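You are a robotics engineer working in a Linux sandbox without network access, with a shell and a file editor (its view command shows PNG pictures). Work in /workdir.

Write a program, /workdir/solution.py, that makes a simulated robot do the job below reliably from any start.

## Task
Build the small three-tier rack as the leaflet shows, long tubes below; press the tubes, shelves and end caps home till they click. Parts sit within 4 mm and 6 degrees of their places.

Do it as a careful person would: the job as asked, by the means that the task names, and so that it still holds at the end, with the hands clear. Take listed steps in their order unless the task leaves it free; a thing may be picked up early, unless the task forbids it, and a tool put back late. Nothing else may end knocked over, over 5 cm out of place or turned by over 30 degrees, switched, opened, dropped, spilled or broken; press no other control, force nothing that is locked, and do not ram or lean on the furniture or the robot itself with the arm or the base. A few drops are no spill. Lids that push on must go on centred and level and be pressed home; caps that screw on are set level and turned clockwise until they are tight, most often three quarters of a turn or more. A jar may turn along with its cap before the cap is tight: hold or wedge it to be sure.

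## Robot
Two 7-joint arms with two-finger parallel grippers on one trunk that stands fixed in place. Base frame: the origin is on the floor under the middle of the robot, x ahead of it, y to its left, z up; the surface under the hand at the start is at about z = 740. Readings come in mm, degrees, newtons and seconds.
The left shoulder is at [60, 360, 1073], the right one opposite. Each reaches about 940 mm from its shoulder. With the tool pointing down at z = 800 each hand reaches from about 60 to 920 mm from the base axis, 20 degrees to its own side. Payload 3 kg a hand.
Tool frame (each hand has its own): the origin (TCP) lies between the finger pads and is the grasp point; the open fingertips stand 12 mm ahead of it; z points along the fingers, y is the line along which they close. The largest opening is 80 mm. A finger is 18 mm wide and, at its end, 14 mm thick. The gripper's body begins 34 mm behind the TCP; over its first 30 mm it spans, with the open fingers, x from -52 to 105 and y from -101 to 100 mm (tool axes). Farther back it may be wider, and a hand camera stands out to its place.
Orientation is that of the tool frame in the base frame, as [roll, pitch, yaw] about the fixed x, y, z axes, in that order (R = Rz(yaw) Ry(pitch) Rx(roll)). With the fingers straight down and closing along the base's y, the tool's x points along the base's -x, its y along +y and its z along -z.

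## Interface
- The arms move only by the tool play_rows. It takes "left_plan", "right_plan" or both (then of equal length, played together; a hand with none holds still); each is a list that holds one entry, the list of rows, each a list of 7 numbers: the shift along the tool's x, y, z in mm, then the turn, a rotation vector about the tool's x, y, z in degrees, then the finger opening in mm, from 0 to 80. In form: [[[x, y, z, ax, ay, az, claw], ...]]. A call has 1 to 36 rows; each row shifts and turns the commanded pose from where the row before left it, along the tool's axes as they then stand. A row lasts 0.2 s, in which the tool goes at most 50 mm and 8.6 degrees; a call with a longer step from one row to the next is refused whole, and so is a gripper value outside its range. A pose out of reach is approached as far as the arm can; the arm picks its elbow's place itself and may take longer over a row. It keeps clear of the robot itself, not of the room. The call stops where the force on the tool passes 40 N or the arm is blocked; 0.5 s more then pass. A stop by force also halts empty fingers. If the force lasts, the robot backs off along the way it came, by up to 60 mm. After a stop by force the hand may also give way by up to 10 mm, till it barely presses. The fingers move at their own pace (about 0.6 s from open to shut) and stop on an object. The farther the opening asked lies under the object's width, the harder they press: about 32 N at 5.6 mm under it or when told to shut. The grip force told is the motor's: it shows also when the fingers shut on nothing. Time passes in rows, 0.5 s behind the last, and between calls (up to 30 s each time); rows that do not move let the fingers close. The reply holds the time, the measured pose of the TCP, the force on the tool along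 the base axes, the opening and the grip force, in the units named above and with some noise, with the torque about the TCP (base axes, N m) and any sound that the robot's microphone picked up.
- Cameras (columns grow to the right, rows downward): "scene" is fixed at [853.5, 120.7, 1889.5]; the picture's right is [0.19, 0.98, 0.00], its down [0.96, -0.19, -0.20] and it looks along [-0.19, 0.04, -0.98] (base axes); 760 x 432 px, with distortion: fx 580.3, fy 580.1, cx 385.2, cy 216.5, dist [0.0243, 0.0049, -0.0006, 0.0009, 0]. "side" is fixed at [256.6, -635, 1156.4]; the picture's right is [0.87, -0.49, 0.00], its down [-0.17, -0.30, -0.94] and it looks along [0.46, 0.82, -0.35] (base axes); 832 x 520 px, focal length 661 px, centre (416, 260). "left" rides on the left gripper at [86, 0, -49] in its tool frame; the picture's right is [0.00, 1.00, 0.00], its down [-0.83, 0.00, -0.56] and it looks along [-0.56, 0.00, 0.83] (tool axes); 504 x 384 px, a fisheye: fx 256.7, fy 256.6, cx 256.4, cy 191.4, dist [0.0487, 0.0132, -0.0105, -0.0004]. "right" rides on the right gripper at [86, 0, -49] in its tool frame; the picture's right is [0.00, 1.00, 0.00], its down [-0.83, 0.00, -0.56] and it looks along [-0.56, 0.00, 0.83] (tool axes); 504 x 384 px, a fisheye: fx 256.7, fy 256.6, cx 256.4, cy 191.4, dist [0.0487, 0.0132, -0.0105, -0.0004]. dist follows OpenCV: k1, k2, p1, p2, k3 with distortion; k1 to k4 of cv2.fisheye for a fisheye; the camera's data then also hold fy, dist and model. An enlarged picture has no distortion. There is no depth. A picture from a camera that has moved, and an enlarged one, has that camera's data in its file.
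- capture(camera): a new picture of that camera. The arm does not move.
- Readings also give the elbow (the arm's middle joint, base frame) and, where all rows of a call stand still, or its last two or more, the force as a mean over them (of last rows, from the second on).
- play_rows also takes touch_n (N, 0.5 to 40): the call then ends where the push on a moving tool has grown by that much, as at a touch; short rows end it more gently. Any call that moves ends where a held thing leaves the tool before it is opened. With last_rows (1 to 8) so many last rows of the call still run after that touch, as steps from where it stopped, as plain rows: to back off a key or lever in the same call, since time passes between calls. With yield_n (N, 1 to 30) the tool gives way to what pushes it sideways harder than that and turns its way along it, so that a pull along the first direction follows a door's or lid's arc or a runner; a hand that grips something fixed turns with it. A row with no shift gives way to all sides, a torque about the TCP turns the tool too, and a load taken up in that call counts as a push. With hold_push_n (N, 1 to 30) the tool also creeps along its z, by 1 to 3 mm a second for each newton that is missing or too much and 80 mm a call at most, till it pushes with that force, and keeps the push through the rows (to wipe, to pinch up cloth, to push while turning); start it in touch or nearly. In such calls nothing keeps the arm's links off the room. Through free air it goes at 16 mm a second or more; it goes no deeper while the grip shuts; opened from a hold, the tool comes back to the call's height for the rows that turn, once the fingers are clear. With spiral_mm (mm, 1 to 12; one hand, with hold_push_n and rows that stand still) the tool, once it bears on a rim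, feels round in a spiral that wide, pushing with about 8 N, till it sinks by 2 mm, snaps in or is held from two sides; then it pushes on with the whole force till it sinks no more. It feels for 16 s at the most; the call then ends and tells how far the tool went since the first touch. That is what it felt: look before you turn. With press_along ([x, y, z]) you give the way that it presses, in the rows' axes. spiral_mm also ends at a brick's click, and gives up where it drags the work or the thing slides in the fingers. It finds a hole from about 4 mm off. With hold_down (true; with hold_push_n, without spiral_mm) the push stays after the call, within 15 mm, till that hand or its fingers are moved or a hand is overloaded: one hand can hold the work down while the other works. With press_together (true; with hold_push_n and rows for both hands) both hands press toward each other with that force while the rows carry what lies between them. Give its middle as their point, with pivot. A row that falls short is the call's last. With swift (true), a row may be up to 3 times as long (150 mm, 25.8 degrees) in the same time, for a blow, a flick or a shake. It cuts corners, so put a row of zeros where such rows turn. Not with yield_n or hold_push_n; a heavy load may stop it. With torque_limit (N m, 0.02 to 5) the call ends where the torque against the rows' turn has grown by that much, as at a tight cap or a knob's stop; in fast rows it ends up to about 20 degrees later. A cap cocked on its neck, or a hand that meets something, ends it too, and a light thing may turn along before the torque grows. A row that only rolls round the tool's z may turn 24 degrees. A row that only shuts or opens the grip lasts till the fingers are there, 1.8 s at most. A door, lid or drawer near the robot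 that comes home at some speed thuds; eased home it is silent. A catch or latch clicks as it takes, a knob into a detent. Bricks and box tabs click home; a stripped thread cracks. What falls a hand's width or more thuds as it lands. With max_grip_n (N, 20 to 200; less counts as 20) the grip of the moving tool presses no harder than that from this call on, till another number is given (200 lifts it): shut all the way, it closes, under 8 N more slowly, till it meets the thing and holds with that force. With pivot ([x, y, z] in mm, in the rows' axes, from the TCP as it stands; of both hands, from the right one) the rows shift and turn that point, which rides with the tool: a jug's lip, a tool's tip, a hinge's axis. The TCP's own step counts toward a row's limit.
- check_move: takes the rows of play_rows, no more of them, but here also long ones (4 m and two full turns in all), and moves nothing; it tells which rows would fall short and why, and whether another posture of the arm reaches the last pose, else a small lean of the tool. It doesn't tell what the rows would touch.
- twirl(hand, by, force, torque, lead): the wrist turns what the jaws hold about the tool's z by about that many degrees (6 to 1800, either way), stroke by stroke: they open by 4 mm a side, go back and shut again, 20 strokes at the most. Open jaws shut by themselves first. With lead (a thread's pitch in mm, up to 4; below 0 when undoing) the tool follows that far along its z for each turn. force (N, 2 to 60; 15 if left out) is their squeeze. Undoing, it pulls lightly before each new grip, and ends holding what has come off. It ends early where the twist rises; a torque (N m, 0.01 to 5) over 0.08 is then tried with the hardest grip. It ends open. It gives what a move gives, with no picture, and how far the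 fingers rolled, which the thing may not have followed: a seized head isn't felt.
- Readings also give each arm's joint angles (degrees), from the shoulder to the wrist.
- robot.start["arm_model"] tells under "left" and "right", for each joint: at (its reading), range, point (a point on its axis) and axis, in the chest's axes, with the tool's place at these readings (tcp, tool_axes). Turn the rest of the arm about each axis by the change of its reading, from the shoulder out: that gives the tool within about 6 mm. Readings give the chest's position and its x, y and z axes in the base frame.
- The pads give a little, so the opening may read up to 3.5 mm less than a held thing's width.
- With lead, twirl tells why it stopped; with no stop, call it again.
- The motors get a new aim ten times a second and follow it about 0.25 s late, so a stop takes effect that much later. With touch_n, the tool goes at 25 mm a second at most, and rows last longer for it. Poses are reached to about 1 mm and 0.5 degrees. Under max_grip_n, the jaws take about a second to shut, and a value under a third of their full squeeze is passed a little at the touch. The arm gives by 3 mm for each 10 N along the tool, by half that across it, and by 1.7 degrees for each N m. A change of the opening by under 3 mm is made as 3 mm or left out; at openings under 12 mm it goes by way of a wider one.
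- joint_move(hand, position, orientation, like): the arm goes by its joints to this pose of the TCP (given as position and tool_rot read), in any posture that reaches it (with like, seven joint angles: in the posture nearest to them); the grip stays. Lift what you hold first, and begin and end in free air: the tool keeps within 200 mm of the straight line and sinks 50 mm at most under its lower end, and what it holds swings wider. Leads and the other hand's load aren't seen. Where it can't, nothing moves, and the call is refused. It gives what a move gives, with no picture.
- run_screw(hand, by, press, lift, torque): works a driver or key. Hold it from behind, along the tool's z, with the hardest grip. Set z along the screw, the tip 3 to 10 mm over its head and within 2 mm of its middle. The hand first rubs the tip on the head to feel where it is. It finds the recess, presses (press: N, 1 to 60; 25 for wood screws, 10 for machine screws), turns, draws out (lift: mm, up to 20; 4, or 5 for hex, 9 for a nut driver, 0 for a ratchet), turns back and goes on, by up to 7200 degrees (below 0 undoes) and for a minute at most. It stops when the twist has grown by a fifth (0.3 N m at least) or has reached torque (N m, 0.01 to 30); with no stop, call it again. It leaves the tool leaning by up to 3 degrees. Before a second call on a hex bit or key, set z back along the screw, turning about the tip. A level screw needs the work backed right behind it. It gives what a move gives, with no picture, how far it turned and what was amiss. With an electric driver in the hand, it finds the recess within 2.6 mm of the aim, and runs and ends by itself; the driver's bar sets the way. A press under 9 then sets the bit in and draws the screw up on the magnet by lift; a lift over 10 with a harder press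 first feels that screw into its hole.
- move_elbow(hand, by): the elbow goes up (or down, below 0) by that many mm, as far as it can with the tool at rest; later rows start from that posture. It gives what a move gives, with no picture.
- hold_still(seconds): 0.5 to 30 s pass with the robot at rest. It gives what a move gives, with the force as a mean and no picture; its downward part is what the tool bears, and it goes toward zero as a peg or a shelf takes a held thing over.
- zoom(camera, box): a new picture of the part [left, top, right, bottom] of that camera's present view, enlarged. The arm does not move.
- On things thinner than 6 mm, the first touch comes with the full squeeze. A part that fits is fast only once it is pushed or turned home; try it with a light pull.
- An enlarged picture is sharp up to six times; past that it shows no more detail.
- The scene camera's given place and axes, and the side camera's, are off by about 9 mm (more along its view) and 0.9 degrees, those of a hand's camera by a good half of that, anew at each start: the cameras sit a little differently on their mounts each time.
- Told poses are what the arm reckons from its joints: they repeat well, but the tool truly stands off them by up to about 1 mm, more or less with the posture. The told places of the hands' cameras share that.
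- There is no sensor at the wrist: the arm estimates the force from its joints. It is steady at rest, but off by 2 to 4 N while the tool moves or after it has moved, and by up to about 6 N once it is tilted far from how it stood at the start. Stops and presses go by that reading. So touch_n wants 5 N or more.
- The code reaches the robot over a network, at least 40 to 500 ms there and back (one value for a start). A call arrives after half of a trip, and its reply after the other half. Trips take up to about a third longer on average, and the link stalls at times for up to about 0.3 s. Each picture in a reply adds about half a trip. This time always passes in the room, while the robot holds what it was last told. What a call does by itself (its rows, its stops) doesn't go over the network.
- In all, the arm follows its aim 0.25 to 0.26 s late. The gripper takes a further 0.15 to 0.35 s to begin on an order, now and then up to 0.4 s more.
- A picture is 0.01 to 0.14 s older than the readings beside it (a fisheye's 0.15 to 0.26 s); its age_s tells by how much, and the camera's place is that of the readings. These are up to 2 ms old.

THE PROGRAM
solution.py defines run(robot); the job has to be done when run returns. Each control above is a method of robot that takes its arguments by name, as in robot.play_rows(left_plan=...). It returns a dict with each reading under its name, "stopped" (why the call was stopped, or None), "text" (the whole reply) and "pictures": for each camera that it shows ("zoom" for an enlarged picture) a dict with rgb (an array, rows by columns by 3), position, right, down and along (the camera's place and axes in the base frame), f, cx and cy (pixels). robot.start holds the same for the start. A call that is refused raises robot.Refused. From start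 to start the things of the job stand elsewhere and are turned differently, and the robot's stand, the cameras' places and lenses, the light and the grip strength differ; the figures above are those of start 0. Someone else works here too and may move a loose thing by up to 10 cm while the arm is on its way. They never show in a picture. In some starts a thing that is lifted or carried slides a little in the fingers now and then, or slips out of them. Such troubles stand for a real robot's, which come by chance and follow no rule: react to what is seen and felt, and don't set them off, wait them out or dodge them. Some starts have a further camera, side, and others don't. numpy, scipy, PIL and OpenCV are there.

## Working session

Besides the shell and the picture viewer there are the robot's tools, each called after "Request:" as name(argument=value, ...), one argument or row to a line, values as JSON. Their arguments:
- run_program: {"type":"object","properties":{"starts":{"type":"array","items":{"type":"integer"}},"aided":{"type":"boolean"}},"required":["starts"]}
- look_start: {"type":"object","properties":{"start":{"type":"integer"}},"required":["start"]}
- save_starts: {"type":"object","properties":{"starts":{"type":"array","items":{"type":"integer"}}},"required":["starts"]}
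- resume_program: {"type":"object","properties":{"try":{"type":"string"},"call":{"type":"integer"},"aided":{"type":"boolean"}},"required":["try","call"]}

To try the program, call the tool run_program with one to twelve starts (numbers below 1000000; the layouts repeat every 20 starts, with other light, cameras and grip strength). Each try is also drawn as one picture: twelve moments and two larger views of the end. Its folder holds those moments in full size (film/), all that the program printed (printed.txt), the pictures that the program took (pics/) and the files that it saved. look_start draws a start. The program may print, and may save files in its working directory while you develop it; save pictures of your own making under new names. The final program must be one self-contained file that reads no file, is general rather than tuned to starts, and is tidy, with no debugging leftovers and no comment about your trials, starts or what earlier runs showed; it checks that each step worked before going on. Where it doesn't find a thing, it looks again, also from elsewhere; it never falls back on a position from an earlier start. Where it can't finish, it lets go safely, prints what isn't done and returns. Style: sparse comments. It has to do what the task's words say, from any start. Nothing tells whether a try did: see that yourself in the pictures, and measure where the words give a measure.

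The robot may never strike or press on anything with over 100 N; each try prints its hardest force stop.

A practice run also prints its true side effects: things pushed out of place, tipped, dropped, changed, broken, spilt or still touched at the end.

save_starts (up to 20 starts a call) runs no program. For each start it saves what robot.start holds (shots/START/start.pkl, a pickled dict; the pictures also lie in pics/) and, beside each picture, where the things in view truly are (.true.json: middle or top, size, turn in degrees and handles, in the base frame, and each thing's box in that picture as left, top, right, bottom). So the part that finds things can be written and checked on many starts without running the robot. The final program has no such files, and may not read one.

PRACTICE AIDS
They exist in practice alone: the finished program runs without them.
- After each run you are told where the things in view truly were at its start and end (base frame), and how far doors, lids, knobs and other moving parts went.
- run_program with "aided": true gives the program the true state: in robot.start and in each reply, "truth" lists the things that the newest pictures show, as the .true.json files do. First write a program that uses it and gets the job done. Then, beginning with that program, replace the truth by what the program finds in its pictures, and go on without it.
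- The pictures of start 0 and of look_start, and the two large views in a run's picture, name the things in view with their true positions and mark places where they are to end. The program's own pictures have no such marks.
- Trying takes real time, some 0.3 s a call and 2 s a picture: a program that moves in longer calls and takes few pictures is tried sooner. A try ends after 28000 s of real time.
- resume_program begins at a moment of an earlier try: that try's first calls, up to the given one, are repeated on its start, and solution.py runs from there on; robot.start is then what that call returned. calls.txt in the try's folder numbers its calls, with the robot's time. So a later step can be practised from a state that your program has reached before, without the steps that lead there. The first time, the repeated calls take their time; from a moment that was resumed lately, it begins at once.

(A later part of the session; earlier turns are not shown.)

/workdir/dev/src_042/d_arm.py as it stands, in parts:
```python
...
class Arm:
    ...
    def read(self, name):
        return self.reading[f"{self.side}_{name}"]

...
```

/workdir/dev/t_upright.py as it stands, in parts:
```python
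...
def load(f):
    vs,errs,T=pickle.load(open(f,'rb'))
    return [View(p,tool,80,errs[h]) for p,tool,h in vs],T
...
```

```bash
cd /workdir; cat src/d_arm.py src/e_plan.py
```

```text
# ---------------------------------------------------------------- the arms

UPPER_ARM, FOREARM, HAND_LENGTH, WRIST_OFFSET = 326.6, 392.8, 207.0, 88.0
FOREARM_BALLS = np.array([(0, 0, 66), (0, 75, 60), (75, 75, 56), (150, 55, 56), (220, 0, 72)])
HAND_BOXES = [Box((-36, -102, -125), (36, 102, -34)), Box((-54, -35, -125), (-30, 35, -42)),
              Box((30, -9, -115), (80, 9, -55)), Box((66, -16, -76), (107, 16, -34)), Box((-62, -62, -300), (62, 62, -115))]


def pitch(vector, outward):
    return np.degrees(np.arctan2((vector * outward).sum(-1), -vector[..., 2]))


class Arm:
    def __init__(self, robot, side):
        self.robot, self.side, self.sign = robot, side, 1 if side == "left" else -1
        self.reading = robot.start
        self.shoulder = np.add(robot.start["chest position"], robot.start["arm_model"][side]["point"][1])
        self.lens = robot.start["pictures"][side]
        self.mount = inv(self.pose) @ camera_pose(self.lens)
        self.error = np.zeros(6)
        self.opening = min(self.read("grip_width"), 80)
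        self.home = down((390, 390 * self.sign, 1130))
        self.load = self.taken = self.let_go = self.grip = self.pushing_at = None
        self.parked = self.clicked = self.knocked = False

    def read(self, name):
        return self.reading[f"{self.side}_{name}"]

    @property
    def pose(self):
        return frame(self.read("position"), Rotation.from_euler("xyz", self.read("tool_rot"), degrees=True).as_matrix())

    def heading(self, position):
        offset = position[..., :2] - self.shoulder[:2]
        return np.degrees(np.arctan2(offset[..., 1], offset[..., 0]))

    def roll(self, poses):
        """About the angle of the last joint."""
        return wrap(self.sign * (yaw_of(poses) - self.heading(poses[..., :3, 3])) + 45) - 45

    def posture(self, poses):
        """Wrist, elbow and a measure of awkwardness (infinite out of reach) for tool poses, with the elbow up."""
        axis = poses[:, :3, 2]
        flange = poses[:, :3, 3] - HAND_LENGTH * axis
        outward = unit((flange - self.shoulder) * [1, 1, 0])
        wrist = flange - WRIST_OFFSET * unit(outward - (outward * axis).sum(1)[:, None] * axis)
        span = norm(wrist - self.shoulder, axis=1)
        along = (wrist - self.shoulder) / span[:, None]
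        foot = (UPPER_ARM ** 2 - FOREARM ** 2 + span ** 2) / (2 * span)
        rise = np.sqrt(np.maximum(UPPER_ARM ** 2 - foot ** 2, 0))
        elbow = self.shoulder + foot[:, None] * along + rise[:, None] * unit(UP - along[:, 2:] * along)
        bend = pitch(wrist - elbow, outward) - 12 - pitch(axis, outward)
        sideways = np.degrees(np.arcsin(abs((axis * np.cross(UP, outward)).sum(1))))
        skew = sideways / np.maximum(abs(bend), 8)
        roll = self.roll(poses)
        cost = 4 * ramp(span, 660, 705) ** 2 + 2 * ramp(span, 300, 250) + 3 * skew + (roll / 110) ** 2 + sideways / 20
        reached = (span < 705) & (span > 250) & (bend > -25) & (skew < 0.9) & (roll > -185) & (roll < 98)
        return wrist, elbow, np.where(reached, cost, np.inf)

    def balls(self, poses):
        """Centres of the FOREARM_BALLS. The forearm bulges out on the inner side of the wrist."""
        wrist, elbow, _ = self.posture(poses)
        inner = self.sign * unit(np.cross(wrist - self.shoulder, UP))
        return np.stack([wrist + along * unit(elbow - wrist) + aside * inner for along, aside, _ in FOREARM_BALLS], 1)

    def line(self, start, goal, step=40.0):
        turn = (self.sign * (self.roll(goal) - self.roll(start))
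                + self.heading(goal[:3, 3]) - self.heading(start[:3, 3]))
        rest = rotvec(start[:3, :3].T @ rot([0, 0, -turn]) @ goal[:3, :3])
        shift = goal[:3, 3] - start[:3, 3]
        count = int(max(1, np.ceil(norm(shift) / step), np.ceil((abs(turn) + norm(rest)) / 8.2)))
        return [frame(start[:3, 3] + t * shift, rot([0, 0, t * turn]) @ start[:3, :3] @ rot(t * rest))
                for t in np.arange(1, count + 1) / count]

    def play(self, poses, **options):
        """Plays the poses. Returns whether a touch ended the move; any other stop is trouble."""
        self.parked = False
        for first in range(0, len(poses), 36):
            batch = poses[first:first + 36]
            start = poses[first - 1] if first else self.pose if self.pushing_at is None else self.pushing_at
            rows = [[*map(float, untwist(inv(a) @ b)), float(self.opening)] for a, b in zip([start] + batch, batch)]
            self.reading = self.robot.play_rows(**{self.side + "_plan": [rows]}, **options)
            trace(self, batch[-1], options)  # dev
            self.pushing_at = batch[-1] if "touch_n" in options and not self.reading["stopped"] else None
            self.clicked |= "snap" in str(self.reading.get("heard", ""))
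            self.check_load()
            if self.reading["stopped"]:
                if "touch_n" in options:
                    return True
                raise Trouble(f"the {self.side} arm was stopped: {self.reading['stopped']}")
        if norm(self.pose[:3, 3] - poses[-1][:3, 3]) > 12 and "touch_n" not in options:
            raise Trouble(f"the {self.side} arm fell short")
        return False

    def check_load(self):
        if self.load and not self.holds():
            self.unload()
            raise Slipped(f"the {self.let_go.kind.name} left the fingers")

    def unload(self):
        self.let_go, self.load = Part(self.load.kind, self.pose @ self.load.T), None

    def straighten(self):
        """Straight moves let the elbow wander sideways; this brings it back with the tool at rest."""
        joints, pose = self.read("joint angles"), self.pose
        if abs(joints[2]) > 16:
            like = [-self.sign * self.heading(pose[:3, 3]), joints[1], 0, joints[3], 0, joints[5], self.roll(pose)]
            try:
                self.reading = self.robot.joint_move(hand=self.side, position=self.read("position"),
                                                     orientation=self.read("tool_rot"), like=[*map(float, like)])
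            except self.robot.Refused:
                log('refused joint move')
                return
            log('   straight', self.side, joints, self.read("joint angles")[2], untwist(inv(pose) @ self.pose))
            self.check_load()

    def follow(self, waypoints, step=40.0, rest=0, **options):
        poses = [self.pose]
        for goal in waypoints:
            poses += self.line(poses[-1], goal, step)
        return self.play(poses[1:] + poses[-1:] * rest, **options)

    def lift(self, height, step=30.0):
        self.follow([raised(self.pose, height)], step)

    def lower(self, start, goal, step=4.0, touch=7.0):
        """Feels its way from start down to goal. Returns by how much it stays above the goal."""
        self.follow([start, goal], step, touch_n=touch)
        return self.pose[2, 3] - goal[2, 3]

    def set_opening(self, opening):
        self.opening = opening
        self.play([self.pose])

    def release(self):
        self.unload()
        self.set_opening(self.grip.opening)

    def holds(self):
        low, high = self.grip.widths
        return low < self.read("grip_width") < high

    def look(self, points=None):
        """A wide picture, or an enlarged one that takes in the points."""
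        if points is None:
            picture = self.robot.capture(camera=self.side)["pictures"][self.side]
        else:
            uv = project(self.lens, self.pose @ self.mount, points)
            size = np.array(self.lens["rgb"].shape[1::-1])
            half = np.clip(np.ptp(uv, axis=0) / 2 + 10, 75, size / 2)
            middle = np.clip((uv.min(0) + uv.max(0)) / 2, half, size - half)
            low, high = np.clip([middle - half, middle + half], 0, size)
            picture = self.robot.zoom(camera=self.side, box=[float(v) for v in (*low, *high)])["pictures"]["zoom"]
        return View(picture, self.pose, self.read("grip_width"), self.error)


# ---------------------------------------------------------------- what stands where

@dataclass(eq=False)
class Grip:
    spot: tuple
    yaws: tuple
    opening: float
    widths: tuple
    hover: float
    tips: float = 2.5
    cost: float = 0


GRIPS = {PANEL: Grip((0, 0, 46), (90,), 30, (1.2, 4.5), 70), CAP: Grip((0, 0, 15), (90,), 42, (20, 25), 55),
         **{kind: Grip((105, 0, 24), (-90, 90), 12, (5.5, 9.5), 65) for kind in SHELVES},
         **{kind: Grip((0, 0, kind.height - 21), (90,), 30, (7, 11), 51) for kind in TUBES}}
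BY_SLEEVE = Grip((0, 52, 44), (60, 90, 120, 240, 270, 300), 34, (15, 19.5), 70, cost=3)
OFF_CENTRE = [replace(GRIPS[BLACK], spot=(105, y, 24), cost=8) for y in (-26, 26)]
TOPPLED = {PANEL: Grip((0, 52, 26), (), 68, (47, 54), 75), CAP: Grip((0, 0, 9), (), 42, (20, 25), 55),
           **{kind: replace(GRIPS[kind], spot=(0, 0, 16), tips=1.5) for kind in TUBES}}
YAWS_AND_TILTS_TO_PASS_ON = {PANEL: [(-90, 0), (-90, 10), (-90, 20), (90, -10), (90, -20), (90, -35)],
                             CAP: [(0, -15), (0, -25)], **{kind: [(0, 0), (0, 15), (0, -15)] for kind in TUBES}}
MEETING_PLACE = (520, 0, 1190)


def alike(kind, T):
    """The poses in which a part of that kind looks the same."""
    step = 360 if lean_of(T) > 1 else 10 if kind in ROUND else 180
    return np.array([T @ flat(0, 0, 0, turn) for turn in range(0, 360, step)])


def grasp_at(spot, grip, yaw, tilt):
    """The tool at a spot over the floor z = 0, raised if the fingertips would come too low."""
    overhang = 12 * np.cos(np.radians(tilt)) + 9 * abs(np.sin(np.radians(tilt)))
    return down((*spot[:2], max(spot[2], grip.tips + overhang)), yaw, tilt)


def grasps(part, grip, tilt=0):
    poses = alike(part.kind, part.T) if part.kind in GRIPS else part.T[None]
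    return np.concatenate([poses @ grasp_at(grip.spot, grip, yaw, tilt) for yaw in grip.yaws])


def meeting(giver, load):
    """Where the hands meet in a V to pass on a part that was taken toppled: the giver's, the taker's and its pose."""
    kind, middle = load.kind, raised(HERE, load.kind.height / 2)
    leaning = frame(MEETING_PLACE, rot([(78 if kind is CAP else 45) * giver.sign, 0, 0])) @ inv(middle)
    pose = leaning @ flat(0, 0, 0, 90)
    flips = [HERE] + [middle @ frame(R=rot([180, 0, 0])) @ inv(middle)] * (kind is not CAP)
    giving = min((pose @ turn @ flip @ inv(load.T) for turn in alike(kind, HERE) for flip in flips),
                 key=lambda tool: tool[0 if kind is PANEL else 2, 0] + tool[2, 2])
    if kind is PANEL:
        away = np.sign(MEETING_PLACE[0] - giving[0, 3])
        return giving, leaning @ down((15 * away, 0, 45), 0, -20 * away), pose
    return giving, leaning @ down(GRIPS[kind].spot), pose


@dataclass
class Rack:
    """The topmost shelf of the rack, with the parts on it in that shelf's frame."""
    deck: Part
    fittings: tuple = ()

    def solids(self, *kinds):
        return models(part for part in self.fittings if part.kind in kinds)

    @property
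    def model(self):
        return self.deck.kind.model + self.solids(LONG, SHORT)

    @property
    def fitted(self):
        return [Part(part.kind, self.deck.T @ part.T) for part in self.fittings]

    @property
    def clutter(self):
        return placed(self.solids(PANEL, CAP), self.deck.T)

    @property
    def surface(self):
        boxes = [Box((-114, -61, TABLE - self.deck.T[2, 3]), (114, 61, CLOTH_HEIGHT))]
        boxes += [Box((x - 7, y - 7, CLOTH_HEIGHT), (x + 7, y + 7, SOCKET_HEIGHT)) for x, y in SOCKETS]
        return apply(self.deck.T, np.vstack([box.surface() for box in boxes] + [part.surface for part in self.fittings]))

    def block(self, top):
        """A box round the rack up to that height, as a model."""
        return [(Box((-114, -61, TABLE), (114, 61, top)), raised(self.deck.T, -self.deck.T[2, 3]))]

    @property
    def post_top(self):
        return max(part.T[2, 3] + part.kind.height for part in self.fittings)

    def seats(self, kind):
        """Where parts of that kind are still missing, in the deck's frame."""
        if kind in TUBES:
            seats = [flat(x, y, SOCKET_HEIGHT - SOCKET_DEPTH) for x, y in SOCKETS]
        elif kind is PANEL:
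            seats = [flat(x, 0, SOCKET_HEIGHT) for x in (-105, 105)]
        elif kind is CAP:
            seats = [flat(x, y, SOCKET_HEIGHT - CAP_DEPTH) for x, y in SOCKETS]
        else:
            seats = [flat(0, 0, self.post_top - SOCKET_DEPTH)]
        return [seat for seat in seats if not any(norm(seat[:3, 3] - part.T[:3, 3]) < 1 for part in self.fittings)]

    def entry(self, kind):
        """How far over its seat a part first meets the rack."""
        return self.post_top - SOCKET_HEIGHT if kind is PANEL else CAP_DEPTH if kind is CAP else SOCKET_DEPTH

    def shortfall(self, kind):
        """How far over its seat a panel is let go, as the hand can't go down between long tubes."""
        return max(0, self.entry(kind) - GRIPS[PANEL].spot[2] - 35) if kind is PANEL else 0

    def goal(self, kind, seat):
        return raised(self.deck.T @ seat, self.shortfall(kind))

    def plus(self, kind, seat):
        if kind in SHELVES:
            return Rack(Part(kind, self.deck.T @ seat))
        return Rack(self.deck, (*self.fittings, Part(kind, seat)))

    def moved_to(self, T):
        return Rack(Part(self.deck.kind, flat(*T[:2, 3], self.deck.T[2, 3], yaw_of(T))), self.fittings)

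    def as_load(self):
        """The whole rack as one part, and its grips: the top of a tube, or else an end bar of the top shelf."""
        rise, posts = self.deck.T[2, 3] - TABLE, [part for part in self.fittings if part.kind in TUBES]
        grips = [replace(GRIPS[part.kind], spot=(*part.xy, rise + self.post_top - 8), yaws=(-90, 90), hover=60)
                 for part in posts] or [replace(GRIPS[BLACK], spot=(x, 0, rise + CLOTH_HEIGHT)) for x in (-105, 105)]
        size = (*BLACK.size[:2], self.surface[:, 2].max() - TABLE)
        return Part(Kind("rack", placed(self.model, raised(HERE, rise)), size), raised(self.deck.T, -rise)), grips


class Room:
    """The table top, and what may stand up beside it (a wall) and on its far side (the leaflet, leaning back)."""

    def __init__(self, top, swept):
        self.top = top
        self.edge_distance = distance_map(top)
        spanned = GRID[0, top.any(0), 1]
        self.sides = min(spanned.min(), swept[0]), max(spanned.max(), swept[1])
        behind = np.cumsum(top[::-1], axis=0)[::-1] == 0
        self.far_distance = distance_map(~(behind & top.any(0)))
        self.known_spots = {}

    def clearance(self, points):
        y = points[..., 1]
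        leant = points[..., :2] - 0.3 * (points[..., 2:] - TABLE) * [1, 0]
        return np.minimum(np.minimum(y - self.sides[0], self.sides[1] - y), self.far_distance[cells(leant)])

    def spots(self, kind, *groups):
        """Level poses all over the table, with their distances from its edge, its far side and each group of parts."""
        if kind not in self.known_spots:
            poses = np.array([flat(x, y, TABLE, turn) for x, y in GRID[::6, ::6][self.edge_distance[::6, ::6] > 25]
< truncated lines 310-415 >
...hand and its load pass over everything, in one arch."""
        lowest = arm.load.surface if arm.load else [[0, 0, 12]]
        hanging = poses[0, 2, 3] - apply(poses[0], lowest)[:, 2].min()
        poses[:, 2, 3] = np.maximum(poses[:, 2, 3], TABLE + 62 + hanging)
        low = np.arange(len(poses))
        for _ in range(30):
            low = low[self.clearances(arm, poses[low], max(arm.opening, arm.read("grip_width")), arm.load)[0] < 24]
            if not len(low):
                break
            poses[low, 2, 3] += 14
        z = np.pad(poses[:, 2, 3], 1, "edge")
        z = np.max([z[:-2], z[1:-1], z[2:]], axis=0)
        poses[:, 2, 3] = np.minimum(np.maximum.accumulate(z), np.maximum.accumulate(z[::-1])[::-1])
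        return poses


# ---------------------------------------------------------------- planning

TILTS = (0, 8, -8, 15, -15, 20, -20, 25, -25, 30, -35, -45)


@dataclass
class Move:
    """A part is brought to `goal`: onto a seat of the rack, or else onto the table. A taker may take it over."""
    cost: float = np.inf
    arm: Arm = None
    part: Part = None
    grip: Grip = None
    grasp: np.ndarray = None
    goal: np.ndarray = None
    seat: np.ndarray = None
    taker: Arm = None

    def __bool__(self):
        return bool(np.isfinite(self.cost))

    def __lt__(self, other):
        return self.cost < other.cost


class Slot:
    """A seat for a panel or cap, in the world as it will be when its turn comes."""

    def __init__(self, arms, world, kind, seat, due):
        self.arms, self.world, self.kind, self.seat, self.due = arms, world, kind, seat, due
        load = Part(kind, inv(grasps(Part(kind, HERE), GRIPS[kind])[0]))
        costs = [world.best_goal(arm, load, world.rack.goal(kind, seat), GRIPS[kind])[0] for arm in arms]
        self.extras = np.minimum(costs, 50) - min(*costs, 50)

    def strain(self, part, T):
        """How much harder than need be it is to fill this seat with the part if that stands at T."""
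        if T[2, 3] > TABLE + 5:
            return 50
        others = self.world.without(part)
        return min(50, *(others.take_cost(arm, Part(self.kind, T)) + extra for arm, extra in zip(self.arms, self.extras)))


def spread_out(poses, cost, count, apart):
    """Indices of the cheapest poses, leaving out those much like an earlier one."""
    cost = cost.copy()
    while count and np.isfinite(cost.min(initial=np.inf)):
        k, count = cost.argmin(), count - 1
        yield k
        near = norm(poses[:, :2, 3] - poses[k, :2, 3], axis=1) < apart
        cost[near] += np.where(abs(wrap(yaw_of(poses[near]) - yaw_of(poses[k]), 180)) < 25, np.inf, 0.7)


class Planner:
    def __init__(self, arms):
        self.arms = arms

    def move(self, world, part, goal, seat=None, arms=None, grips=None):
        """The best hand and grasp for bringing the part to the goal."""
        kind, others, best = part.kind, world.without(part), Move()
        grips = grips or [GRIPS[kind]] + [BY_SLEEVE] * (kind is PANEL and seat is None) + OFF_CENTRE * (kind in SHELVES)
        for grip, tilt, arm in product(grips, TILTS, arms or self.arms):
            extra = abs(tilt) / (10 if kind in TUBES else 4) + grip.cost
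            if extra >= best.cost:
                continue
            options = grasps(part, grip, tilt)
            costs = others.costs(arm, options, grip.opening, grip.hover) + extra
            for k in np.argsort(costs)[:1 if kind in ROUND else 4]:
                if costs[k] < best.cost:
                    cost, turned = others.best_goal(arm, Part(kind, inv(options[k]) @ part.T), goal, grip)
                    best = min(best, Move(costs[k] + cost, arm, part, grip, options[k], turned,
                                          None if seat is None else seat @ inv(goal) @ turned))
        return best

    def pairing(self, world, todo):
        """Gives each panel and cap the slot that suits it. Returns (part, slot, strain) for each."""
        rack, slots, pairs = world.rack, [], []
        for step, kind in enumerate(todo):
            if kind in (PANEL, CAP) and (step == 0 or todo[step - 1] is not kind):
                later = World(world.room, world.of(BLOCK, *todo[step:]), rack)
                slots += [Slot(self.arms, later, kind, seat, step == 0) for seat in rack.seats(kind)]
            rack = rack.plus(kind, rack.seats(kind)[0])
        for kind in (PANEL, CAP):
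            parts, own = world.of(kind), [slot for slot in slots if slot.kind is kind]
            if parts and own:
                strains = np.array([[slot.strain(part, part.T) for slot in own] for part in parts])
                pairs += [(parts[i], own[j], strains[i, j]) for i, j in zip(*linear_sum_assignment(strains))]
        return pairs

    def free_spots(self, world, part, deck, arm):
        """Level poses for a panel or cap within the arm's reach and off the deck's place, and how poor each is."""
        poses, (edge, far, apart, clear) = world.room.spots(part.kind, world.without(part).parts, [deck])
        reach = norm(poses[:, :2, 3] - arm.shoulder[:2], axis=1)
        cost = (4 * ramp(apart, 75, 25) + 4 * ramp(clear, 190, 70) + 2 * ramp(edge, 50, 20) + 3 * ramp(far, 130, 50)
                + 3 * ramp(reach, 660, 790) + 3 * ramp(reach, 430, 340) + norm(poses[:, :2, 3] - part.xy, axis=1) / 400)
        if part.lean and part.kind is CAP:
            cost += abs(reach - 460) / 70 + 4 * ramp(edge, 110, 30)
        cost[(apart < 25) | (clear < 45) | (reach > 820)] = np.inf
        some = list(spread_out(poses, cost, 30 if part.lean else 20, 30))
        return poses[some], cost[some]

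    def aside(self, world, part, slot, deck, most=np.inf):
        """Moves a panel or cap to a free spot from where its slot is easy to fill."""
        best = Move()
        for arm in self.arms:
            poses, cost = self.free_spots(world, part, deck, arm)
            strains = np.array([slot.strain(part, T) for T in poses])
            for k in [k for k in np.argsort(cost + strains) if strains[k] < most][:3]:
                extra = cost[k] / 2 + min(strains[k], 12)
                if extra < best.cost:
                    move = self.move(world, part, poses[k], arms=[arm])
                    best = min(best, replace(move, cost=move.cost + extra))
        return best

    def pass_on(self, world, part, deck):
        """One hand takes a lying panel or tube, or an upturned cap; the other takes it over the right way up."""
        kind, grip, others, best = part.kind, TOPPLED[part.kind], world.without(part), Move()
        if kind is CAP and part.lean < 180:
            return best
        spot, angles = apply(resting(kind, part.lean), grip.spot), YAWS_AND_TILTS_TO_PASS_ON[kind]
        stands = [part.stand @ flat(0, 0, 0, turn) for turn in range(0, 360, 10 if kind is CAP else 180)]
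        tools = np.array([stand @ grasp_at(spot, grip, yaw, tilt) for stand in stands for yaw, tilt in angles])
        for giver, taker in (self.arms, self.arms[::-1]):
            taking = others.costs(giver, tools, grip.opening, grip.hover) + (1 + tools[:, 2, 2]) * 20
            if taking.min() >= best.cost:
                continue
            grasp = tools[taking.argmin()]
            _, tool, pose = meeting(giver, Part(kind, inv(grasp) @ part.T))
            if kind in TUBES:
                goals = [(world.rack.goal(kind, seat), 0, seat) for seat in world.rack.seats(kind)]
            else:
                goals = [(goal, extra, None) for goal, extra in zip(*self.free_spots(world, part, deck, taker))]
            for goal, extra, seat in goals:
                placing = others.best_goal(taker, Part(kind, inv(tool) @ pose), goal, GRIPS[kind])[0] + extra
                best = min(best, Move(taking.min() + placing, giver, part, grip, grasp, goal, seat, taker))
        return best

    def right_cap(self, world, part, deck):
        """Takes a toppled cap and sets it down with the hand tilted the other way, so that it tips upright.

        If it lies badly for that, it is first taken from any side and laid out in a better place.
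        """
        grip, others, best = TOPPLED[CAP], world.without(part), Move()
        if part.kind is not CAP:
            return best
        turns, rest = np.arange(0, 360, 10), resting(CAP, part.lean)
        stands, spot = alike(CAP, part.stand), apply(rest, grip.spot)
        askew = (turns != 0) & (part.lean < 180)
        for arm in self.arms:
            spots, poorness = self.free_spots(world, part, deck, arm)
            for tilt, (yaw, final_tilt) in product((None, *TILTS), ((180, 20), (0, -45))) if len(spots) else ():
                final = grasp_at(spot, grip, yaw, final_tilt)
                if tilt is None:
                    grasp, lean, extra = final, part.lean - 65, np.where(askew, np.inf, 0)
                else:
                    grasp, lean, extra = grasp_at(spot, grip, yaw, tilt), part.lean, 8 + abs(tilt) / 8 + 8 * askew
                taking = others.costs(arm, stands @ grasp, grip.opening, grip.hover) + extra
                if taking.min() < best.cost:
                    places = np.array([T @ flat(0, 0, 0, arm.heading(T[:3, 3]) - yaw) for T in spots])
                    tools = places @ resting(CAP, lean) @ inv(rest) @ grasp
                    placing = poorness + others.costs(arm, tools, grip.opening, 50)
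                    placing += 0 if tilt is None else others.costs(arm, places @ final, grip.opening, grip.hover)
                    taken = stands[taking.argmin()] @ grasp
                    best = min(best, Move(taking.min() + placing.min(), arm, part, grip, taken,
                                          tools[placing.argmin()] @ inv(taken) @ part.T))
        return best

    def move_base(self, world, site, todo):
        """Clears the site, frees the black shelf if need be, and then brings it there."""
        base, deck = world.of(BLACK)[0], Part(BLACK, site)
        in_the_way = [part for part in world.parts if part.kind in SMALL
                      and BLACK.box.distance(apply(inv(site), part.surface) * [1, 1, 0]).min() < 25]
        if not in_the_way:
            move = self.move(world, base, site)
            if move.cost < 7:
                return move
            in_the_way = [part for part in world.of(PANEL, CAP)
                          if self.move(world.without(part), base, site).cost < move.cost - 3]
            if not in_the_way:
                return move
        for part, slot, _ in self.pairing(world.without(base).with_part(deck), todo):
            move = part in in_the_way and self.aside(world, part, slot, deck)
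            if move:
                return move
        return Move()

    def shift_rack(self, world, todo):
        whole, grips = world.rack.as_load()
        return self.move(world.with_rack(None), whole, self.choose_site(world, todo), grips=grips)

    def next_move(self, world, site, todo):
        for part in world.parts:
            deck = world.rack.deck if world.rack else Part(BLACK, site)
            move = part.lean and (self.pass_on(world, part, deck) or self.right_cap(world, part, deck))
            if move:
                return move
        if not world.rack:
            return self.move_base(world, site, todo)
        kind, rack = todo[0], world.rack
        pairs = self.pairing(world, todo) if kind in (PANEL, CAP) or not rack.fittings else []
        for part, slot, strain in pairs:
            move = strain > 6 and self.aside(world, part, slot, rack.deck, min(strain - 3, 5))
            if move:
                return move
        choices = [[(part, slot.seat) for part, slot, _ in pairs if slot.due]]
        if kind in TUBES and world.of(kind):
            shoulder = min((arm.shoulder for arm in self.arms), key=lambda s: norm(s[:2] - world.of(kind)[0].xy))
            farthest = max(rack.seats(kind), key=lambda seat: norm((rack.deck.T @ seat)[:3, 3] - shoulder))
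            choices.append(product(world.of(kind), [farthest]))
        for choice in choices + [product(world.of(kind), rack.seats(kind))]:
            move = min((self.move(world, part, rack.goal(kind, seat), seat) for part, seat in choice), default=Move())
            if move:
                return move
        return Move()

    def rehearse(self, world, site, todo, limit):
        """The number of parts that would be left over with the rack at that site, and the cost of the whole job."""
        total = 0
        while todo and total < limit:
            move = self.next_move(world, site, todo)
            if not move:
                break
            total += 2 + move.cost + max(move.cost - 6, 0)
            world = world.without(move.part)
            if move.seat is None:
                world = world.with_part(Part(move.part.kind, move.goal).at_rest(TABLE))
            else:
                world, todo = world.with_rack(world.rack.plus(todo[0], move.seat)), todo[1:]
        return len(todo), total

    def choose_site(self, world, todo):
        """A place for the rack that both hands reach well and that needs little clearing."""
        base = world.rack.deck if world.rack else world.of(BLACK)[0]
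        loose = [part for part in world.parts if part.kind in (PANEL, CAP) or part.lean]
        groups = [world.of(BLOCK), world.of(BLUE, RED)] + [[part] for part in loose]
        poses, (edge, far, block, shelves, *gaps) = world.room.spots(BLACK, *groups)
        sockets = apply_each(poses, [(x, y, 0) for x, y in SOCKETS])[..., :2]
        left, right = (norm(sockets - arm.shoulder[:2], axis=2) for arm in self.arms)
        cost = (6 * ramp(right.max(1), 700, 790) ** 2 + 4 * ramp(left.max(1), 700, 800) ** 2
                + 4 * ramp(np.minimum(left, right).min(1), 470, 380) + 5 * ramp(block, 130, 40) ** 2
                + 4 * ramp(shelves, 120, 30) ** 2 + 2 * ramp(edge, 50, 20) + 4 * ramp(far, 170, 90)
                + sum(0.7 * ramp(gap, 90, 60) + 0.5 * (gap < 30) for gap in gaps)
                + norm(poses[:, :2, 3] - base.xy, axis=1) / 300 + abs(wrap(yaw_of(poses) - yaw_of(base.T), 180)) / 150)
        cost[(block < 35) | (shelves < 25) | (right.max(1) > 830) | (left.max(1) > 850)] = np.inf
        if world.rack:
            cost += sum(np.where(gap < 30, np.inf, 3 * ramp(gap, 130, 30)) for gap in gaps)
        best, site = (np.inf, 400), None
        for tried, k in enumerate(spread_out(poses, cost, 16, 40)):
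            if best[0] == 0 and tried >= (3 if best[1] < 130 else 6):
                break
            there = world.with_rack(world.rack and world.rack.moved_to(poses[k]))
            outcome = self.rehearse(there, poses[k], todo, 400 if best[0] else best[1])
            log('site', poses[k, :2, 3], yaw_of(poses[k]), cost[k], *outcome)
            if outcome < best:
                best, site = outcome, poses[k]
        if site is None:
            raise Trouble("no place for the rack")
        return site
```

```bash
cd /workdir; cat src/z_dev.py; cat dev/t_upright.py; cat dev/lib.py
```

```text
import pickle, time, sys, os
np.set_printoptions(precision=2, suppress=True, linewidth=200)
LOG = open('log.txt', 'w')
T0, COUNT, CLOCK, TRUTH = time.time(), [0], [0], {}
def log(*a): print(f'[{CLOCK[0]:.0f}|{time.time()-T0:.0f}]', *[x if isinstance(x, (str, bool)) else np.round(x, 2) for x in a], flush=True, file=LOG)
def trace(arm, goal, options):
    r = arm.reading; CLOCK[0] = r['time_s']; e = untwist(inv(goal) @ arm.pose)
    extra = {k: v for k, v in r.items() if not k.startswith(('left', 'right', 'chest')) and k not in ('text', 'pictures', 'time_s', 'stopped', 'truth') and not k.startswith(('hardest', 'stops so'))}
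    q = arm.read('joint angles')
    if extra or r['stopped'] or norm(e[:3]) > 2.5 or norm(e[3:]) > 1 or abs(q[4]) > 45:
        log('   ..', arm.side, arm.pose[:3, 3], e, arm.read('force'), arm.read('grip_width'), (r['stopped'] or '')[:90], str(extra or '')[:200], str(q) if abs(q[4]) > 45 else '')
def show(view, tag, quality, *items):
    COUNT[0] += 1; im = np.ascontiguousarray(view.picture['rgb'][:, :, ::-1])
    for model, T in items:
        P, _ = view.outline(model, T)
        for u in view.project(apply(T, P)): cv2.circle(im, (int(u[0] * 16), int(u[1] * 16)), 12, (0, 255, 255), -1, cv2.LINE_AA, 4)
    cv2.putText(im, f'{quality:.2f}', (4, im.shape[0] - 8), 0, .6, (255, 0, 255), 2)
    cv2.imwrite(f'o{COUNT[0]:03d}_{tag}.jpg', im); log('   pic', f'o{COUNT[0]:03d}_{tag}')
    if SAVE: pickle.dump((view.picture, view.tool, view.error.copy(), view.fingers[0][0].lo[1], [T for _, T in items]), open(f'o{COUNT[0]:03d}_{tag}.pkl', 'wb'))
def map_picture(S, room):
    im = np.dstack([S.layer('dark', 26), S.layer('table', 0) * .4 + room.top * .3, S.layer('wood', 24) * .5 + S.layer('red', 24)]) * 255; return np.ascontiguousarray(im.clip(0, 255).astype(np.uint8))
def show_world(job, im):
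    w = job.world; COUNT[0] += 1; im = im.copy()
    for p in w.parts + ([w.rack.deck] if w.rack else []):
        c = (apply(p.T, p.kind.box.corners()[[0, 2, 6, 4]])[:, :2] - ORIGIN) / CELL; cv2.polylines(im, [np.int32(c[:, ::-1].round())], True, (255, 255, 255), 1)
    cv2.imwrite(f'o{COUNT[0]:03d}_map.png', im[::-1, ::-1])
    log('WORLD', f'o{COUNT[0]:03d}', str([(p.kind.name[:5], *np.round(p.xy).astype(int).tolist()) for p in w.parts]))
def keep_views(job, views):
    pickle.dump(([(v.picture, v.tool, 0 if v.error is job.arms[0].error else 1) for v in views], [a.error for a in job.arms], TRUTH), open(f'survey{COUNT[0]:03d}.pkl', 'wb'))
def checkpoint(job, views):
    w = job.world; pickle.dump((w.room.top, [(p.kind.name, p.T) for p in w.parts], TRUTH), open('world.pkl', 'wb'))
    if STOP == 'survey': raise Trouble('checkpoint')
def versus(kind, T, tool=None):
    c = apply(T, [0, 0, kind.height / 2]); ts = [t for t in LAST if all(w in t['name'] for w in kind.name.split())]
    if not ts: return '-'
    t = min(ts, key=lambda t: norm(t['centre'] - c)); d = t['centre'] - c
    if norm(d) > 120: return '-'
    if tool is not None: d = d @ tool[:3, :3]
    return f"T{np.round(d, 1)} tilt {t['tilt']}/{lean_of(T):.1f} dyaw {wrap(t['yaw'] - yaw_of(T), 180):.0f}"
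class Spy:
    def __init__(s, r): s.r = r
    def __getattr__(s, k):
        f = getattr(s.r, k)
        if not callable(f) or k == 'Refused': return f
        def g(**a):
            r = f(**a)
            if k in ('capture', 'zoom'):
                for t in r.get('truth') or []: TRUTH[(t['name'], tuple(t['centre']))] = t
                LAST[:] = r.get('truth') or []
            return r
        return g
LAST = []
_run = run
def run(robot):
    try: _run(Spy(robot))
    except Exception:
        import traceback; traceback.print_exc(file=LOG); LOG.flush(); print('CRASH', traceback.format_exc().splitlines()[-1])
    import resource; log('MEM', resource.getrusage(resource.RUSAGE_SELF).ru_maxrss // 1024, time.process_time())

# practice harness: lets go of a load on purpose to exercise the recovery
def harness():
    rng = np.random.default_rng(); left = [4]
    chance = {CAP: .3, PANEL: .3, LONG: .06, SHORT: .06, BLACK: .2, BLUE: .2, RED: .2}
    _pick, _play = Job.pick, Arm.play
    def pick(self, move):
        move.arm.fuse = None
        if left[0] and move.grip not in TOPPLED.values() and rng.random() < chance[move.part.kind]:
            move.arm.fuse = int(rng.integers(2, 22))
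        _pick(self, move)
    def play(self, poses, **options):
        if self.load and getattr(self, 'fuse', None) is not None and 'touch_n' not in options:
            if len(poses) <= self.fuse: self.fuse -= len(poses)
            else:
                k, self.fuse = self.fuse, None; left[0] -= 1; batch = poses[:k + 3]
                rows = [[*map(float, untwist(inv(a) @ b)), 0.0 if i < k else float(self.grip.widths[1] + 6)] for i, (a, b) in enumerate(zip([self.pose] + batch, batch))]
                self.robot.play_rows(**{self.side + '_plan': [rows]})
                self.reading = self.robot.hold_still(seconds=.5)
                log('DROP', self.load.kind.name, self.pose[:3, 3]); self.pushing_at = None
                return _play(self, [self.pose])
        return _play(self, poses, **options)
    Job.pick, Arm.play = pick, play

def decker():
    rng = np.random.default_rng(); _insert, _step = Job.insert, Job.step
    plan = {int(rng.choice([18, 17, 16, 15])): rng.choice(['deck', 'deck', 'block']), int(rng.choice([11, 10, 9, 8])): rng.choice(['deck', 'deck', 'block'])}
    if rng.random() < .7: plan[int(rng.choice([14, 13]))] = 'deck'
    def insert(self, arm, seat):
        where = plan.pop(len(self.todo), None)
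        if where:
            w = self.world; deck, block = w.rack.deck.T, w.of(BLOCK)[0].T
            T = deck @ flat(rng.uniform(-50, 50), rng.uniform(-25, 25), 24) if where == 'deck' else block @ flat(rng.uniform(-70, 70), 0, 26) if where == 'block' else flat(*(deck[:2, 3] * .45 + block[:2, 3] * .55), TABLE)
            held = arm.pose @ arm.load.T
            self.travel(arm, frame(T[:3, 3] + [0, 0, 110 if arm.load.kind is PANEL else rng.uniform(25, 60) + 50 * (where == 'block')] - held[:3, 3]) @ arm.pose)
            log('DROP', arm.load.kind.name, str(where), T[:3, 3])
            if rng.random() < .5 and where == 'deck': arm.follow([arm.pose @ twist([0, 0, 0, 12, 0, 0] if arm.load.kind is PANEL else [0, 0, 0, 0, -14, 0])], rest=1); log('tilted')
            arm.robot.play_rows(**{arm.side + '_plan': [[[0., 0, 0, 0, 0, 0, 26.]] * 3]}); arm.robot.hold_still(seconds=1.)
            arm.lift(40)
        return _insert(self, arm, seat)
    def step(self):
        if len(self.todo) <= 7: self.todo = []; return
        return _step(self)
    Job.insert, Job.step = insert, step

def shifter():
    _step, at = Job.step, [[14, 13], [7, 6], [4, 3, 2]]
    rng = np.random.default_rng(); at = [int(rng.choice(a)) for a in at]
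    def step(self):
        if len(self.todo) in at and not self.to_press:
            at.remove(len(self.todo)); self.just_surveyed = True; log('SHIFT', len(self.todo)); return self.shift_rack()
        return _step(self)
    Job.step = step

def righter():
    toppler({PANEL: 1, LONG: 1}, True)
    _step, first = Job.step, [1]
    def step(self):
        if first and self.world.rack:
            first.pop(); moves = []
            for cap in self.world.of(CAP):
                fake = Part(CAP, cap.T @ resting(CAP, 180))
                moves.append((self.planner.pass_on(self.world.without(cap).with_part(fake), fake, self.world.rack.deck), cap, fake))
            move, cap, fake = min(moves, key=lambda m: m[0].cost)
            self.world = self.world.without(cap).with_part(fake)
            _find, _meas = Job.find_part, Job.measure_load
            def find(s, arm, part): _find(s, arm, cap); part.T = flat(*cap.xy, TABLE, yaw_of(part.T)) @ resting(CAP, 180)
            Job.find_part, Job.measure_load = find, lambda *a: None
            try: self.pick(move); move = self.hand_over(move); n = len(self.world.parts); self.set_down(move.arm, move.goal)
            finally: Job.find_part, Job.measure_load = _find, _meas
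            log('DROP upturned cap'); cap = self.world.parts[-1]; self.world = self.world.without(cap); self.world = self.world.with_part(self.inspect(cap)[0]); return
        if len(self.todo) <= 12: self.todo = []; return
        return _step(self)
    Job.step = step

def toppler(chance={CAP: .2, PANEL: .4, LONG: .04, SHORT: .04}, once=False):
    rng = np.random.default_rng(); left = [2]
    _pick, _play = Job.pick, Arm.play
    def pick(self, move):
        move.arm.fuse = None
        if left[0] and move.grip in GRIPS.values() and rng.random() < chance.get(move.part.kind, 0):
            move.arm.fuse = int(rng.integers(7, 16))
        _pick(self, move)
    def play(self, poses, **options):
        if self.load and getattr(self, 'fuse', None) is not None and 'touch_n' not in options:
            if len(poses) <= self.fuse: self.fuse -= len(poses)
            else:
                k, self.fuse = self.fuse, None; left[0] -= 1; kind = self.load.kind
                if once: chance[kind] = 0
                if k: _play(self, poses[:k])
                side = rng.choice([-1, 1]); turn = [7 * side, 0, 0] if kind is PANEL else [0, -8, 0]; n = 4 if kind in (PANEL, LONG, SHORT) else 6
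                up = list(-self.pose[2, :3] * -25); go = lambda rows: self.robot.play_rows(**{self.side + '_plan': [[[float(v) for v in r] for r in rows]]})
                w = self.grip.widths[1] + 14
                go([[0, 0, 0, *turn, 0]] * n); go([[0] * 6 + [w]] * 4)
                go([[0, 0, 0, *-np.array(turn), w]] * n); go([[0] * 7])
                self.reading = self.robot.hold_still(seconds=.5)
                log('DROP', kind.name, self.pose[:3, 3]); self.pushing_at = None
                return _play(self, [self.pose])
        return _play(self, poses, **options)
    Job.pick, Arm.play = pick, play
exec(open('/workdir/dev/lib.py').read())
def load(f):
    vs,errs,T=pickle.load(open(f,'rb'))
    return [View(p,tool,80,errs[h]) for p,tool,h in vs],T
for f in ('051','057'):
    V,T=load(f'/workdir/runs/042_start146/survey{f}.pkl')
    top,parts,_=pickle.load(open('/workdir/runs/042_start146/world.pkl','rb'))
    rack=Rack(Part(BLUE,flat(544.5,3.5,875,90.3))).plus(SHORT,flat(105,-52,24))
    job=Job.__new__(Job); job.world=World(Room(top,(-540,540)),[Part(BLOCK,[P for n,P in parts if n=='tube block'][0])],rack)
    job.todo=[SHORT]; job.dropped=Part(SHORT,flat(658,-14,740))
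    t=time.time()
    for l in job.fallen(V): print(l.kind.name,l.xy,l.lean,l.T[2,3])
    print(time.time()-t)
import sys,pickle,json,glob,time,os
exec(''.join(open(f).read() for f in sorted(glob.glob('/workdir/src/[a-y]_*.py'))))
np.set_printoptions(precision=2,suppress=True,linewidth=180)
VERB=[True]
def log(*a):
    if VERB[0]: print('   ',*[x if isinstance(x,(str,bool)) else np.round(x,2) for x in a])
def show(*a): pass
versus=lambda *a: ''
trace=map_picture=show_world=keep_views=checkpoint=show
def from_pics(d):
    E={k:np.zeros(6) for k in('left','right')}; V=[]; RC=Rotation.from_matrix(np.c_[[0,1,0],[-.8269,0,-.5624],[-.5624,0,.8269]]).as_matrix()
    for f in sorted(glob.glob(d+'/pics/*.json')):
        side=f.split('_')[-1][:-5]
        if side in E and '/000_' not in f:
            p=json.load(open(f)); p['rgb']=cv2.imread(f[:-5]+'.png')[:,:,::-1].copy()
            V.append(View(p,camera_pose(p)@inv(frame((86,0,-49.4),RC)),80,E[side]))
    return V
def overlay(view,*items,z=1):
    im=cv2.resize(np.ascontiguousarray(view.picture['rgb'][:,:,::-1]),None,fx=z,fy=z,interpolation=cv2.INTER_CUBIC)
    for model,T in items:
        P,_=view.outline(model,T)
        for u in (view.project(apply(T,P))+.5)*z-.5: cv2.circle(im,(int(u[0]*16),int(u[1]*16)),10,(0,255,255),-1,cv2.LINE_AA,4)
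    return im
def cases(runs,tag,name):
    """saved (view, T, logline) for pictures of that tag whose log line mentions name"""
    out=[]
    for d in sorted(sum((glob.glob('/workdir/runs/'+r) for r in runs.split()),[])):
        L=open(d+'/log.txt').read().splitlines()
        for i,l in enumerate(L):
            if ' pic o' in l and l.endswith(tag):
                line=L[i-1] if tag=='held' else L[i+1]
                f=d+'/'+l.split()[-1]+'.pkl'
                if name in line and os.path.exists(f):
                    p,tool,err,half,Ts=pickle.load(open(f,'rb')); v=View(p,tool,2*abs(half+15),err); v.file=f[14:-4]; v.after=L[i+1]; out.append((v,Ts[0],line))
    return out
```

```bash
cd /workdir; sed -n 150,265p src/e_plan.py
```

```text
    def spots(self, kind, *groups):
        """Level poses all over the table, with their distances from its edge, its far side and each group of parts."""
        if kind not in self.known_spots:
            poses = np.array([flat(x, y, TABLE, turn) for x, y in GRID[::6, ::6][self.edge_distance[::6, ::6] > 25]
                              for turn in ((0,) if kind is CAP else range(0, 180, 15)) if 340 < x < 840])
            foot = kind.surface[kind.surface[:, 2] == 0]
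            covered = np.vstack([np.int32(np.ravel_multi_index(cells(apply_each(some, foot)), GRID.shape[:2]))
                                 for some in np.array_split(poses, 12)])
            inside = self.edge_distance.take(covered).min(1) > 20
            self.known_spots[kind] = poses[inside], covered[inside]
        poses, covered = self.known_spots[kind]
        fields = [self.edge_distance, self.far_distance] + [distance_map(~footprint(group, 0)) for group in groups]
        return poses, [field.take(covered).min(1) for field in fields]


@dataclass
class World:
    room: Room
    parts: list
    rack: Rack = None

    def of(self, *kinds):
        """The upright parts of those kinds."""
        return [part for part in self.parts if part.kind in kinds and not part.lean]

    def beside(self, part):
        """The solids that may hide the part."""
        solids = models(other for other in self.parts if other is not part and norm(other.xy - part.xy) < 220)
        if self.rack:
            solids += self.rack.block(self.rack.deck.T[2, 3]) + models([self.rack.deck, *self.rack.fitted])
        return solids

    def without(self, *parts):
        return World(self.room, [part for part in self.parts if part not in parts], self.rack)

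    def with_rack(self, rack):
        return World(self.room, self.parts, rack)

    def with_part(self, part):
        """The world once that part is set down; the black shelf then is the rack."""
        if part.kind is BLACK:
            return self.with_rack(Rack(part))
        return World(self.room, self.parts + [part], self.rack)

    def clearances(self, arm, poses, opening, load=None):
        """For each tool pose the gap (up to 30) to the things on the table, and the gap to the room."""
        things = np.vstack([thing.surface for thing in self.parts + [self.rack] if thing] + [[0, 0, 0]])
        solids = [(box, HERE) for box in HAND_BOXES + finger_boxes(opening)]
        solids += [(load.kind.box, load.T)] if load else []
        corners = np.vstack([apply(pose, box.corners()) for box, pose in solids])
        reached, balls = apply_each(poses, corners), arm.balls(poses)
        near = things[((things > reached.min((0, 1)) - 30) & (things < reached.max((0, 1)) + 30)).all(1)]
        local = apply_each(inv(poses), near)
        close = ((local > corners.min(0) - 30) & (local < corners.max(0) + 30)).all(2)
        gaps = np.full(close.shape, 30.0)
        gaps[close] = np.min([box.distance(apply(inv(pose), local[close])) for box, pose in solids], axis=0)
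        forearm = (KDTree(things).query(balls)[0] - FOREARM_BALLS[:, 2]).min(1)
        table = np.minimum(reached[:, :8 * len(HAND_BOXES), 2].min(1), (balls[..., 2] - FOREARM_BALLS[:, 2]).min(1)) - TABLE
        walls = np.minimum(self.room.clearance(reached).min(1), self.room.clearance(balls[:, 0]) - 60)
        return np.min([gaps.min(1, initial=30), forearm, table], axis=0), walls

    def costs(self, arm, poses, opening, hover=0.0, margin=0.0):
        """How poor each pose is for reach and room; infinite where it can't be taken."""
        poses = np.array(poses)
        cost = np.maximum(arm.posture(poses)[2], arm.posture(flat(0, 0, hover) @ poses)[2])
        apart = norm(poses[:, :2, 3] - arm.home[:2, 3] * [1, -1], axis=1)
        cost += np.where(apart < 230, np.inf, 2 * ramp(apart, 330, 230) + ramp(arm.sign * poses[:, 1, 3], 0, -240))
        able = np.isfinite(cost)
        if able.any():
            gaps, walls = self.clearances(arm, poses[able], opening)
            walls -= margin
            cost[able] += np.where((gaps < 2) | (walls < -10), np.inf,
                                   6 * ramp(gaps, 16, 2) ** 2 + 8 * ramp(walls, 45, -10) ** 2)
        return cost

    def take_cost(self, arm, part):
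        grip = GRIPS[part.kind]
        return self.costs(arm, grasps(part, grip), grip.opening, grip.hover).min()

    def best_goal(self, arm, load, goal, grip):
        """The cost of bringing a load (in the tool's frame) to the goal, and the best of the poses that look alike."""
        goals = alike(load.kind, goal)
        cost = self.costs(arm, goals @ inv(load.T), grip.opening, hover=50)
        return cost.min(), goals[cost.argmin()]

    def route(self, arm, goal):
        """Waypoints that go up and across, clear of everything, and end over the goal."""
        start = arm.pose
        hub = np.array([540, 170 * arm.sign, max(start[2, 3], goal[2, 3])])
        ways = [[goal], [frame(goal[:3, 3], start[:3, :3]), goal], [frame(start[:3, 3], goal[:3, :3]), goal],
                [frame(hub, start[:3, :3]), frame(hub, goal[:3, :3]), goal]]
        best_cost, best = np.inf, None
        for detour, way in enumerate(ways):
            if detour >= best_cost:
                break
            poses = [start]
            for T in way:
                poses += arm.line(poses[-1], T)
            poses = self.over_things(arm, np.array(poses))
            walls = self.clearances(arm, poses, arm.read("grip_width"), arm.load)[1]
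            tighter = max(0, min(walls[0], walls[-1], 40) - walls.min())
            cost = detour + tighter / 3 + 30 * np.isinf(arm.posture(poses)[2][1:]).sum()
            if cost < best_cost:
                best_cost, best = cost, list(poses)
        if best_cost > 100:
            raise Trouble(f"no way for the {arm.side} arm")
        return best

    def over_things(self, arm, poses):
        """Raises a path until the hand and its load pass over everything, in one arch."""
        lowest = arm.load.surface if arm.load else [[0, 0, 12]]
        hanging = poses[0, 2, 3] - apply(poses[0], lowest)[:, 2].min()
        poses[:, 2, 3] = np.maximum(poses[:, 2, 3], TABLE + 62 + hanging)
        low = np.arange(len(poses))
        for _ in range(30):
            low = low[self.clearances(arm, poses[low], max(arm.opening, arm.read("grip_width")), arm.load)[0] < 24]
```

```bash
cd /workdir; cat > /tmp/t1.py <<'E'
exec(open('/workdir/dev/lib.py').read())
for s in (154,156,157,158,159):
    fs=sorted(glob.glob(f'/workdir/runs/044_start{s}/survey*.pkl'))
    seen=set()
    for f in fs:
        vs,errs,T=pickle.load(open(f,'rb'))
        new=[t for k,t in T.items() if 'tube' in t['name'] and t.get('tilt',0)>20 and k not in seen and t['centre'][2]<950]
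        seen|=set(T)
        print(s,f[-13:],len(vs),[(t['name'],np.round(t['centre']).tolist(),t['tilt'],t['yaw']) for t in new][:4])
print(t if (t:=new and new[0]) else list(T.values())[0])
E
python3 /tmp/t1.py
```

```text
154 survey000.pkl 8 []
154 survey009.pkl 8 []
154 survey032.pkl 8 []
154 survey050.pkl 8 []
154 survey073.pkl 8 []
154 survey086.pkl 8 [('short rack tube', [695.0, -14.0, 771.0], 90, -41.0)]
154 survey098.pkl 16 []
154 survey102.pkl 24 []
154 survey109.pkl 8 [('short rack tube', [694.0, -15.0, 771.0], 90, -41.0)]
154 survey125.pkl 16 []
154 survey137.pkl 24 []
154 survey140.pkl 8 []
154 survey152.pkl 16 []
154 survey156.pkl 24 []
154 survey161.pkl 8 []
154 survey175.pkl 16 []
154 survey179.pkl 24 []
154 survey181.pkl 8 []
156 survey000.pkl 8 []
156 survey009.pkl 8 []
156 survey019.pkl 8 [('long rack tube', [458.0, -56.0, 774.0], 86, 149.0)]
156 survey025.pkl 16 []
156 survey029.pkl 24 []
156 survey151.pkl 8 [('long rack tube', [335.0, -70.0, 891.0], 30, -116.0), ('long rack tube', [334.0, -69.0, 890.0], 29, -117.0), ('long rack tube', [333.0, -70.0, 890.0], 30, -116.0), ('long rack tube', [335.0, -69.0, 890.0], 29, -117.0)]
156 survey159.pkl 16 []
156 survey165.pkl 24 []
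156 survey170.pkl 8 []
156 survey178.pkl 16 []
156 survey182.pkl 24 []
156 survey187.pkl 8 [('long rack tube', [399.0, -27.0, 776.0], 97, -53.0)]
156 survey195.pkl 16 []
156 survey199.pkl 24 []
157 survey000.pkl 8 []
157 survey009.pkl 8 []
157 survey025.pkl 8 [('long rack tube', [733.0, -227.0, 771.0], 90, -160.0)]
157 survey039.pkl 16 []
157 survey043.pkl 24 []
157 survey050.pkl 8 [('long rack tube', [732.0, -229.0, 771.0], 90, -161.0)]
157 survey066.pkl 16 []
157 survey070.pkl 24 []
157 survey073.pkl 8 []
157 survey091.pkl 16 []
157 survey095.pkl 24 []
157 survey098.pkl 8 []
157 survey120.pkl 8 [('long rack tube', [456.0, -41.0, 872.0], 179, 101.0), ('long rack tube', [456.0, -41.0, 827.0], 180, 101.0), ('long rack tube', [456.0, -40.0, 827.0], 180, 101.0)]
157 survey125.pkl 8 []
157 survey144.pkl 8 [('long rack tube', [457.0, -41.0, 827.0], 180, 101.0), ('short rack tube', [496.0, -240.0, 745.0], 90, -158.0)]
157 survey152.pkl 16 []
157 survey156.pkl 24 []
158 survey000.pkl 8 []
158 survey009.pkl 8 []
158 survey023.pkl 8 [('long rack tube', [536.0, -12.0, 769.0], 90, -20.0)]
158 survey031.pkl 16 []
158 survey035.pkl 24 []
158 survey074.pkl 8 [('long rack tube', [508.0, 106.0, 873.0], 179, 9.0), ('long rack tube', [511.0, 104.0, 827.0], 180, 9.0), ('long rack tube', [512.0, 104.0, 827.0], 180, 8.0), ('long rack tube', [512.0, 105.0, 827.0], 180, 8.0)]
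159 survey000.pkl 8 []
159 survey009.pkl 8 []
159 survey029.pkl 8 [('long rack tube', [524.0, 98.0, 776.0], 83, 157.0)]
159 survey041.pkl 16 []
159 survey049.pkl 24 []
159 survey056.pkl 8 [('long rack tube', [524.0, 97.0, 776.0], 83, 156.0)]
159 survey070.pkl 8 []
159 survey084.pkl 16 []
159 survey092.pkl 24 []
159 survey094.pkl 8 []
159 survey108.pkl 16 []
159 survey116.pkl 24 []
159 survey118.pkl 8 []
{'name': 'black rack shelf', 'centre': [716.0, 186.0, 759.0], 'size': [228.0, 122.0, 38.0], 'yaw': -6.0, 'tilt': 0, 'foot_top_z': [740.0, 778.0]}
```

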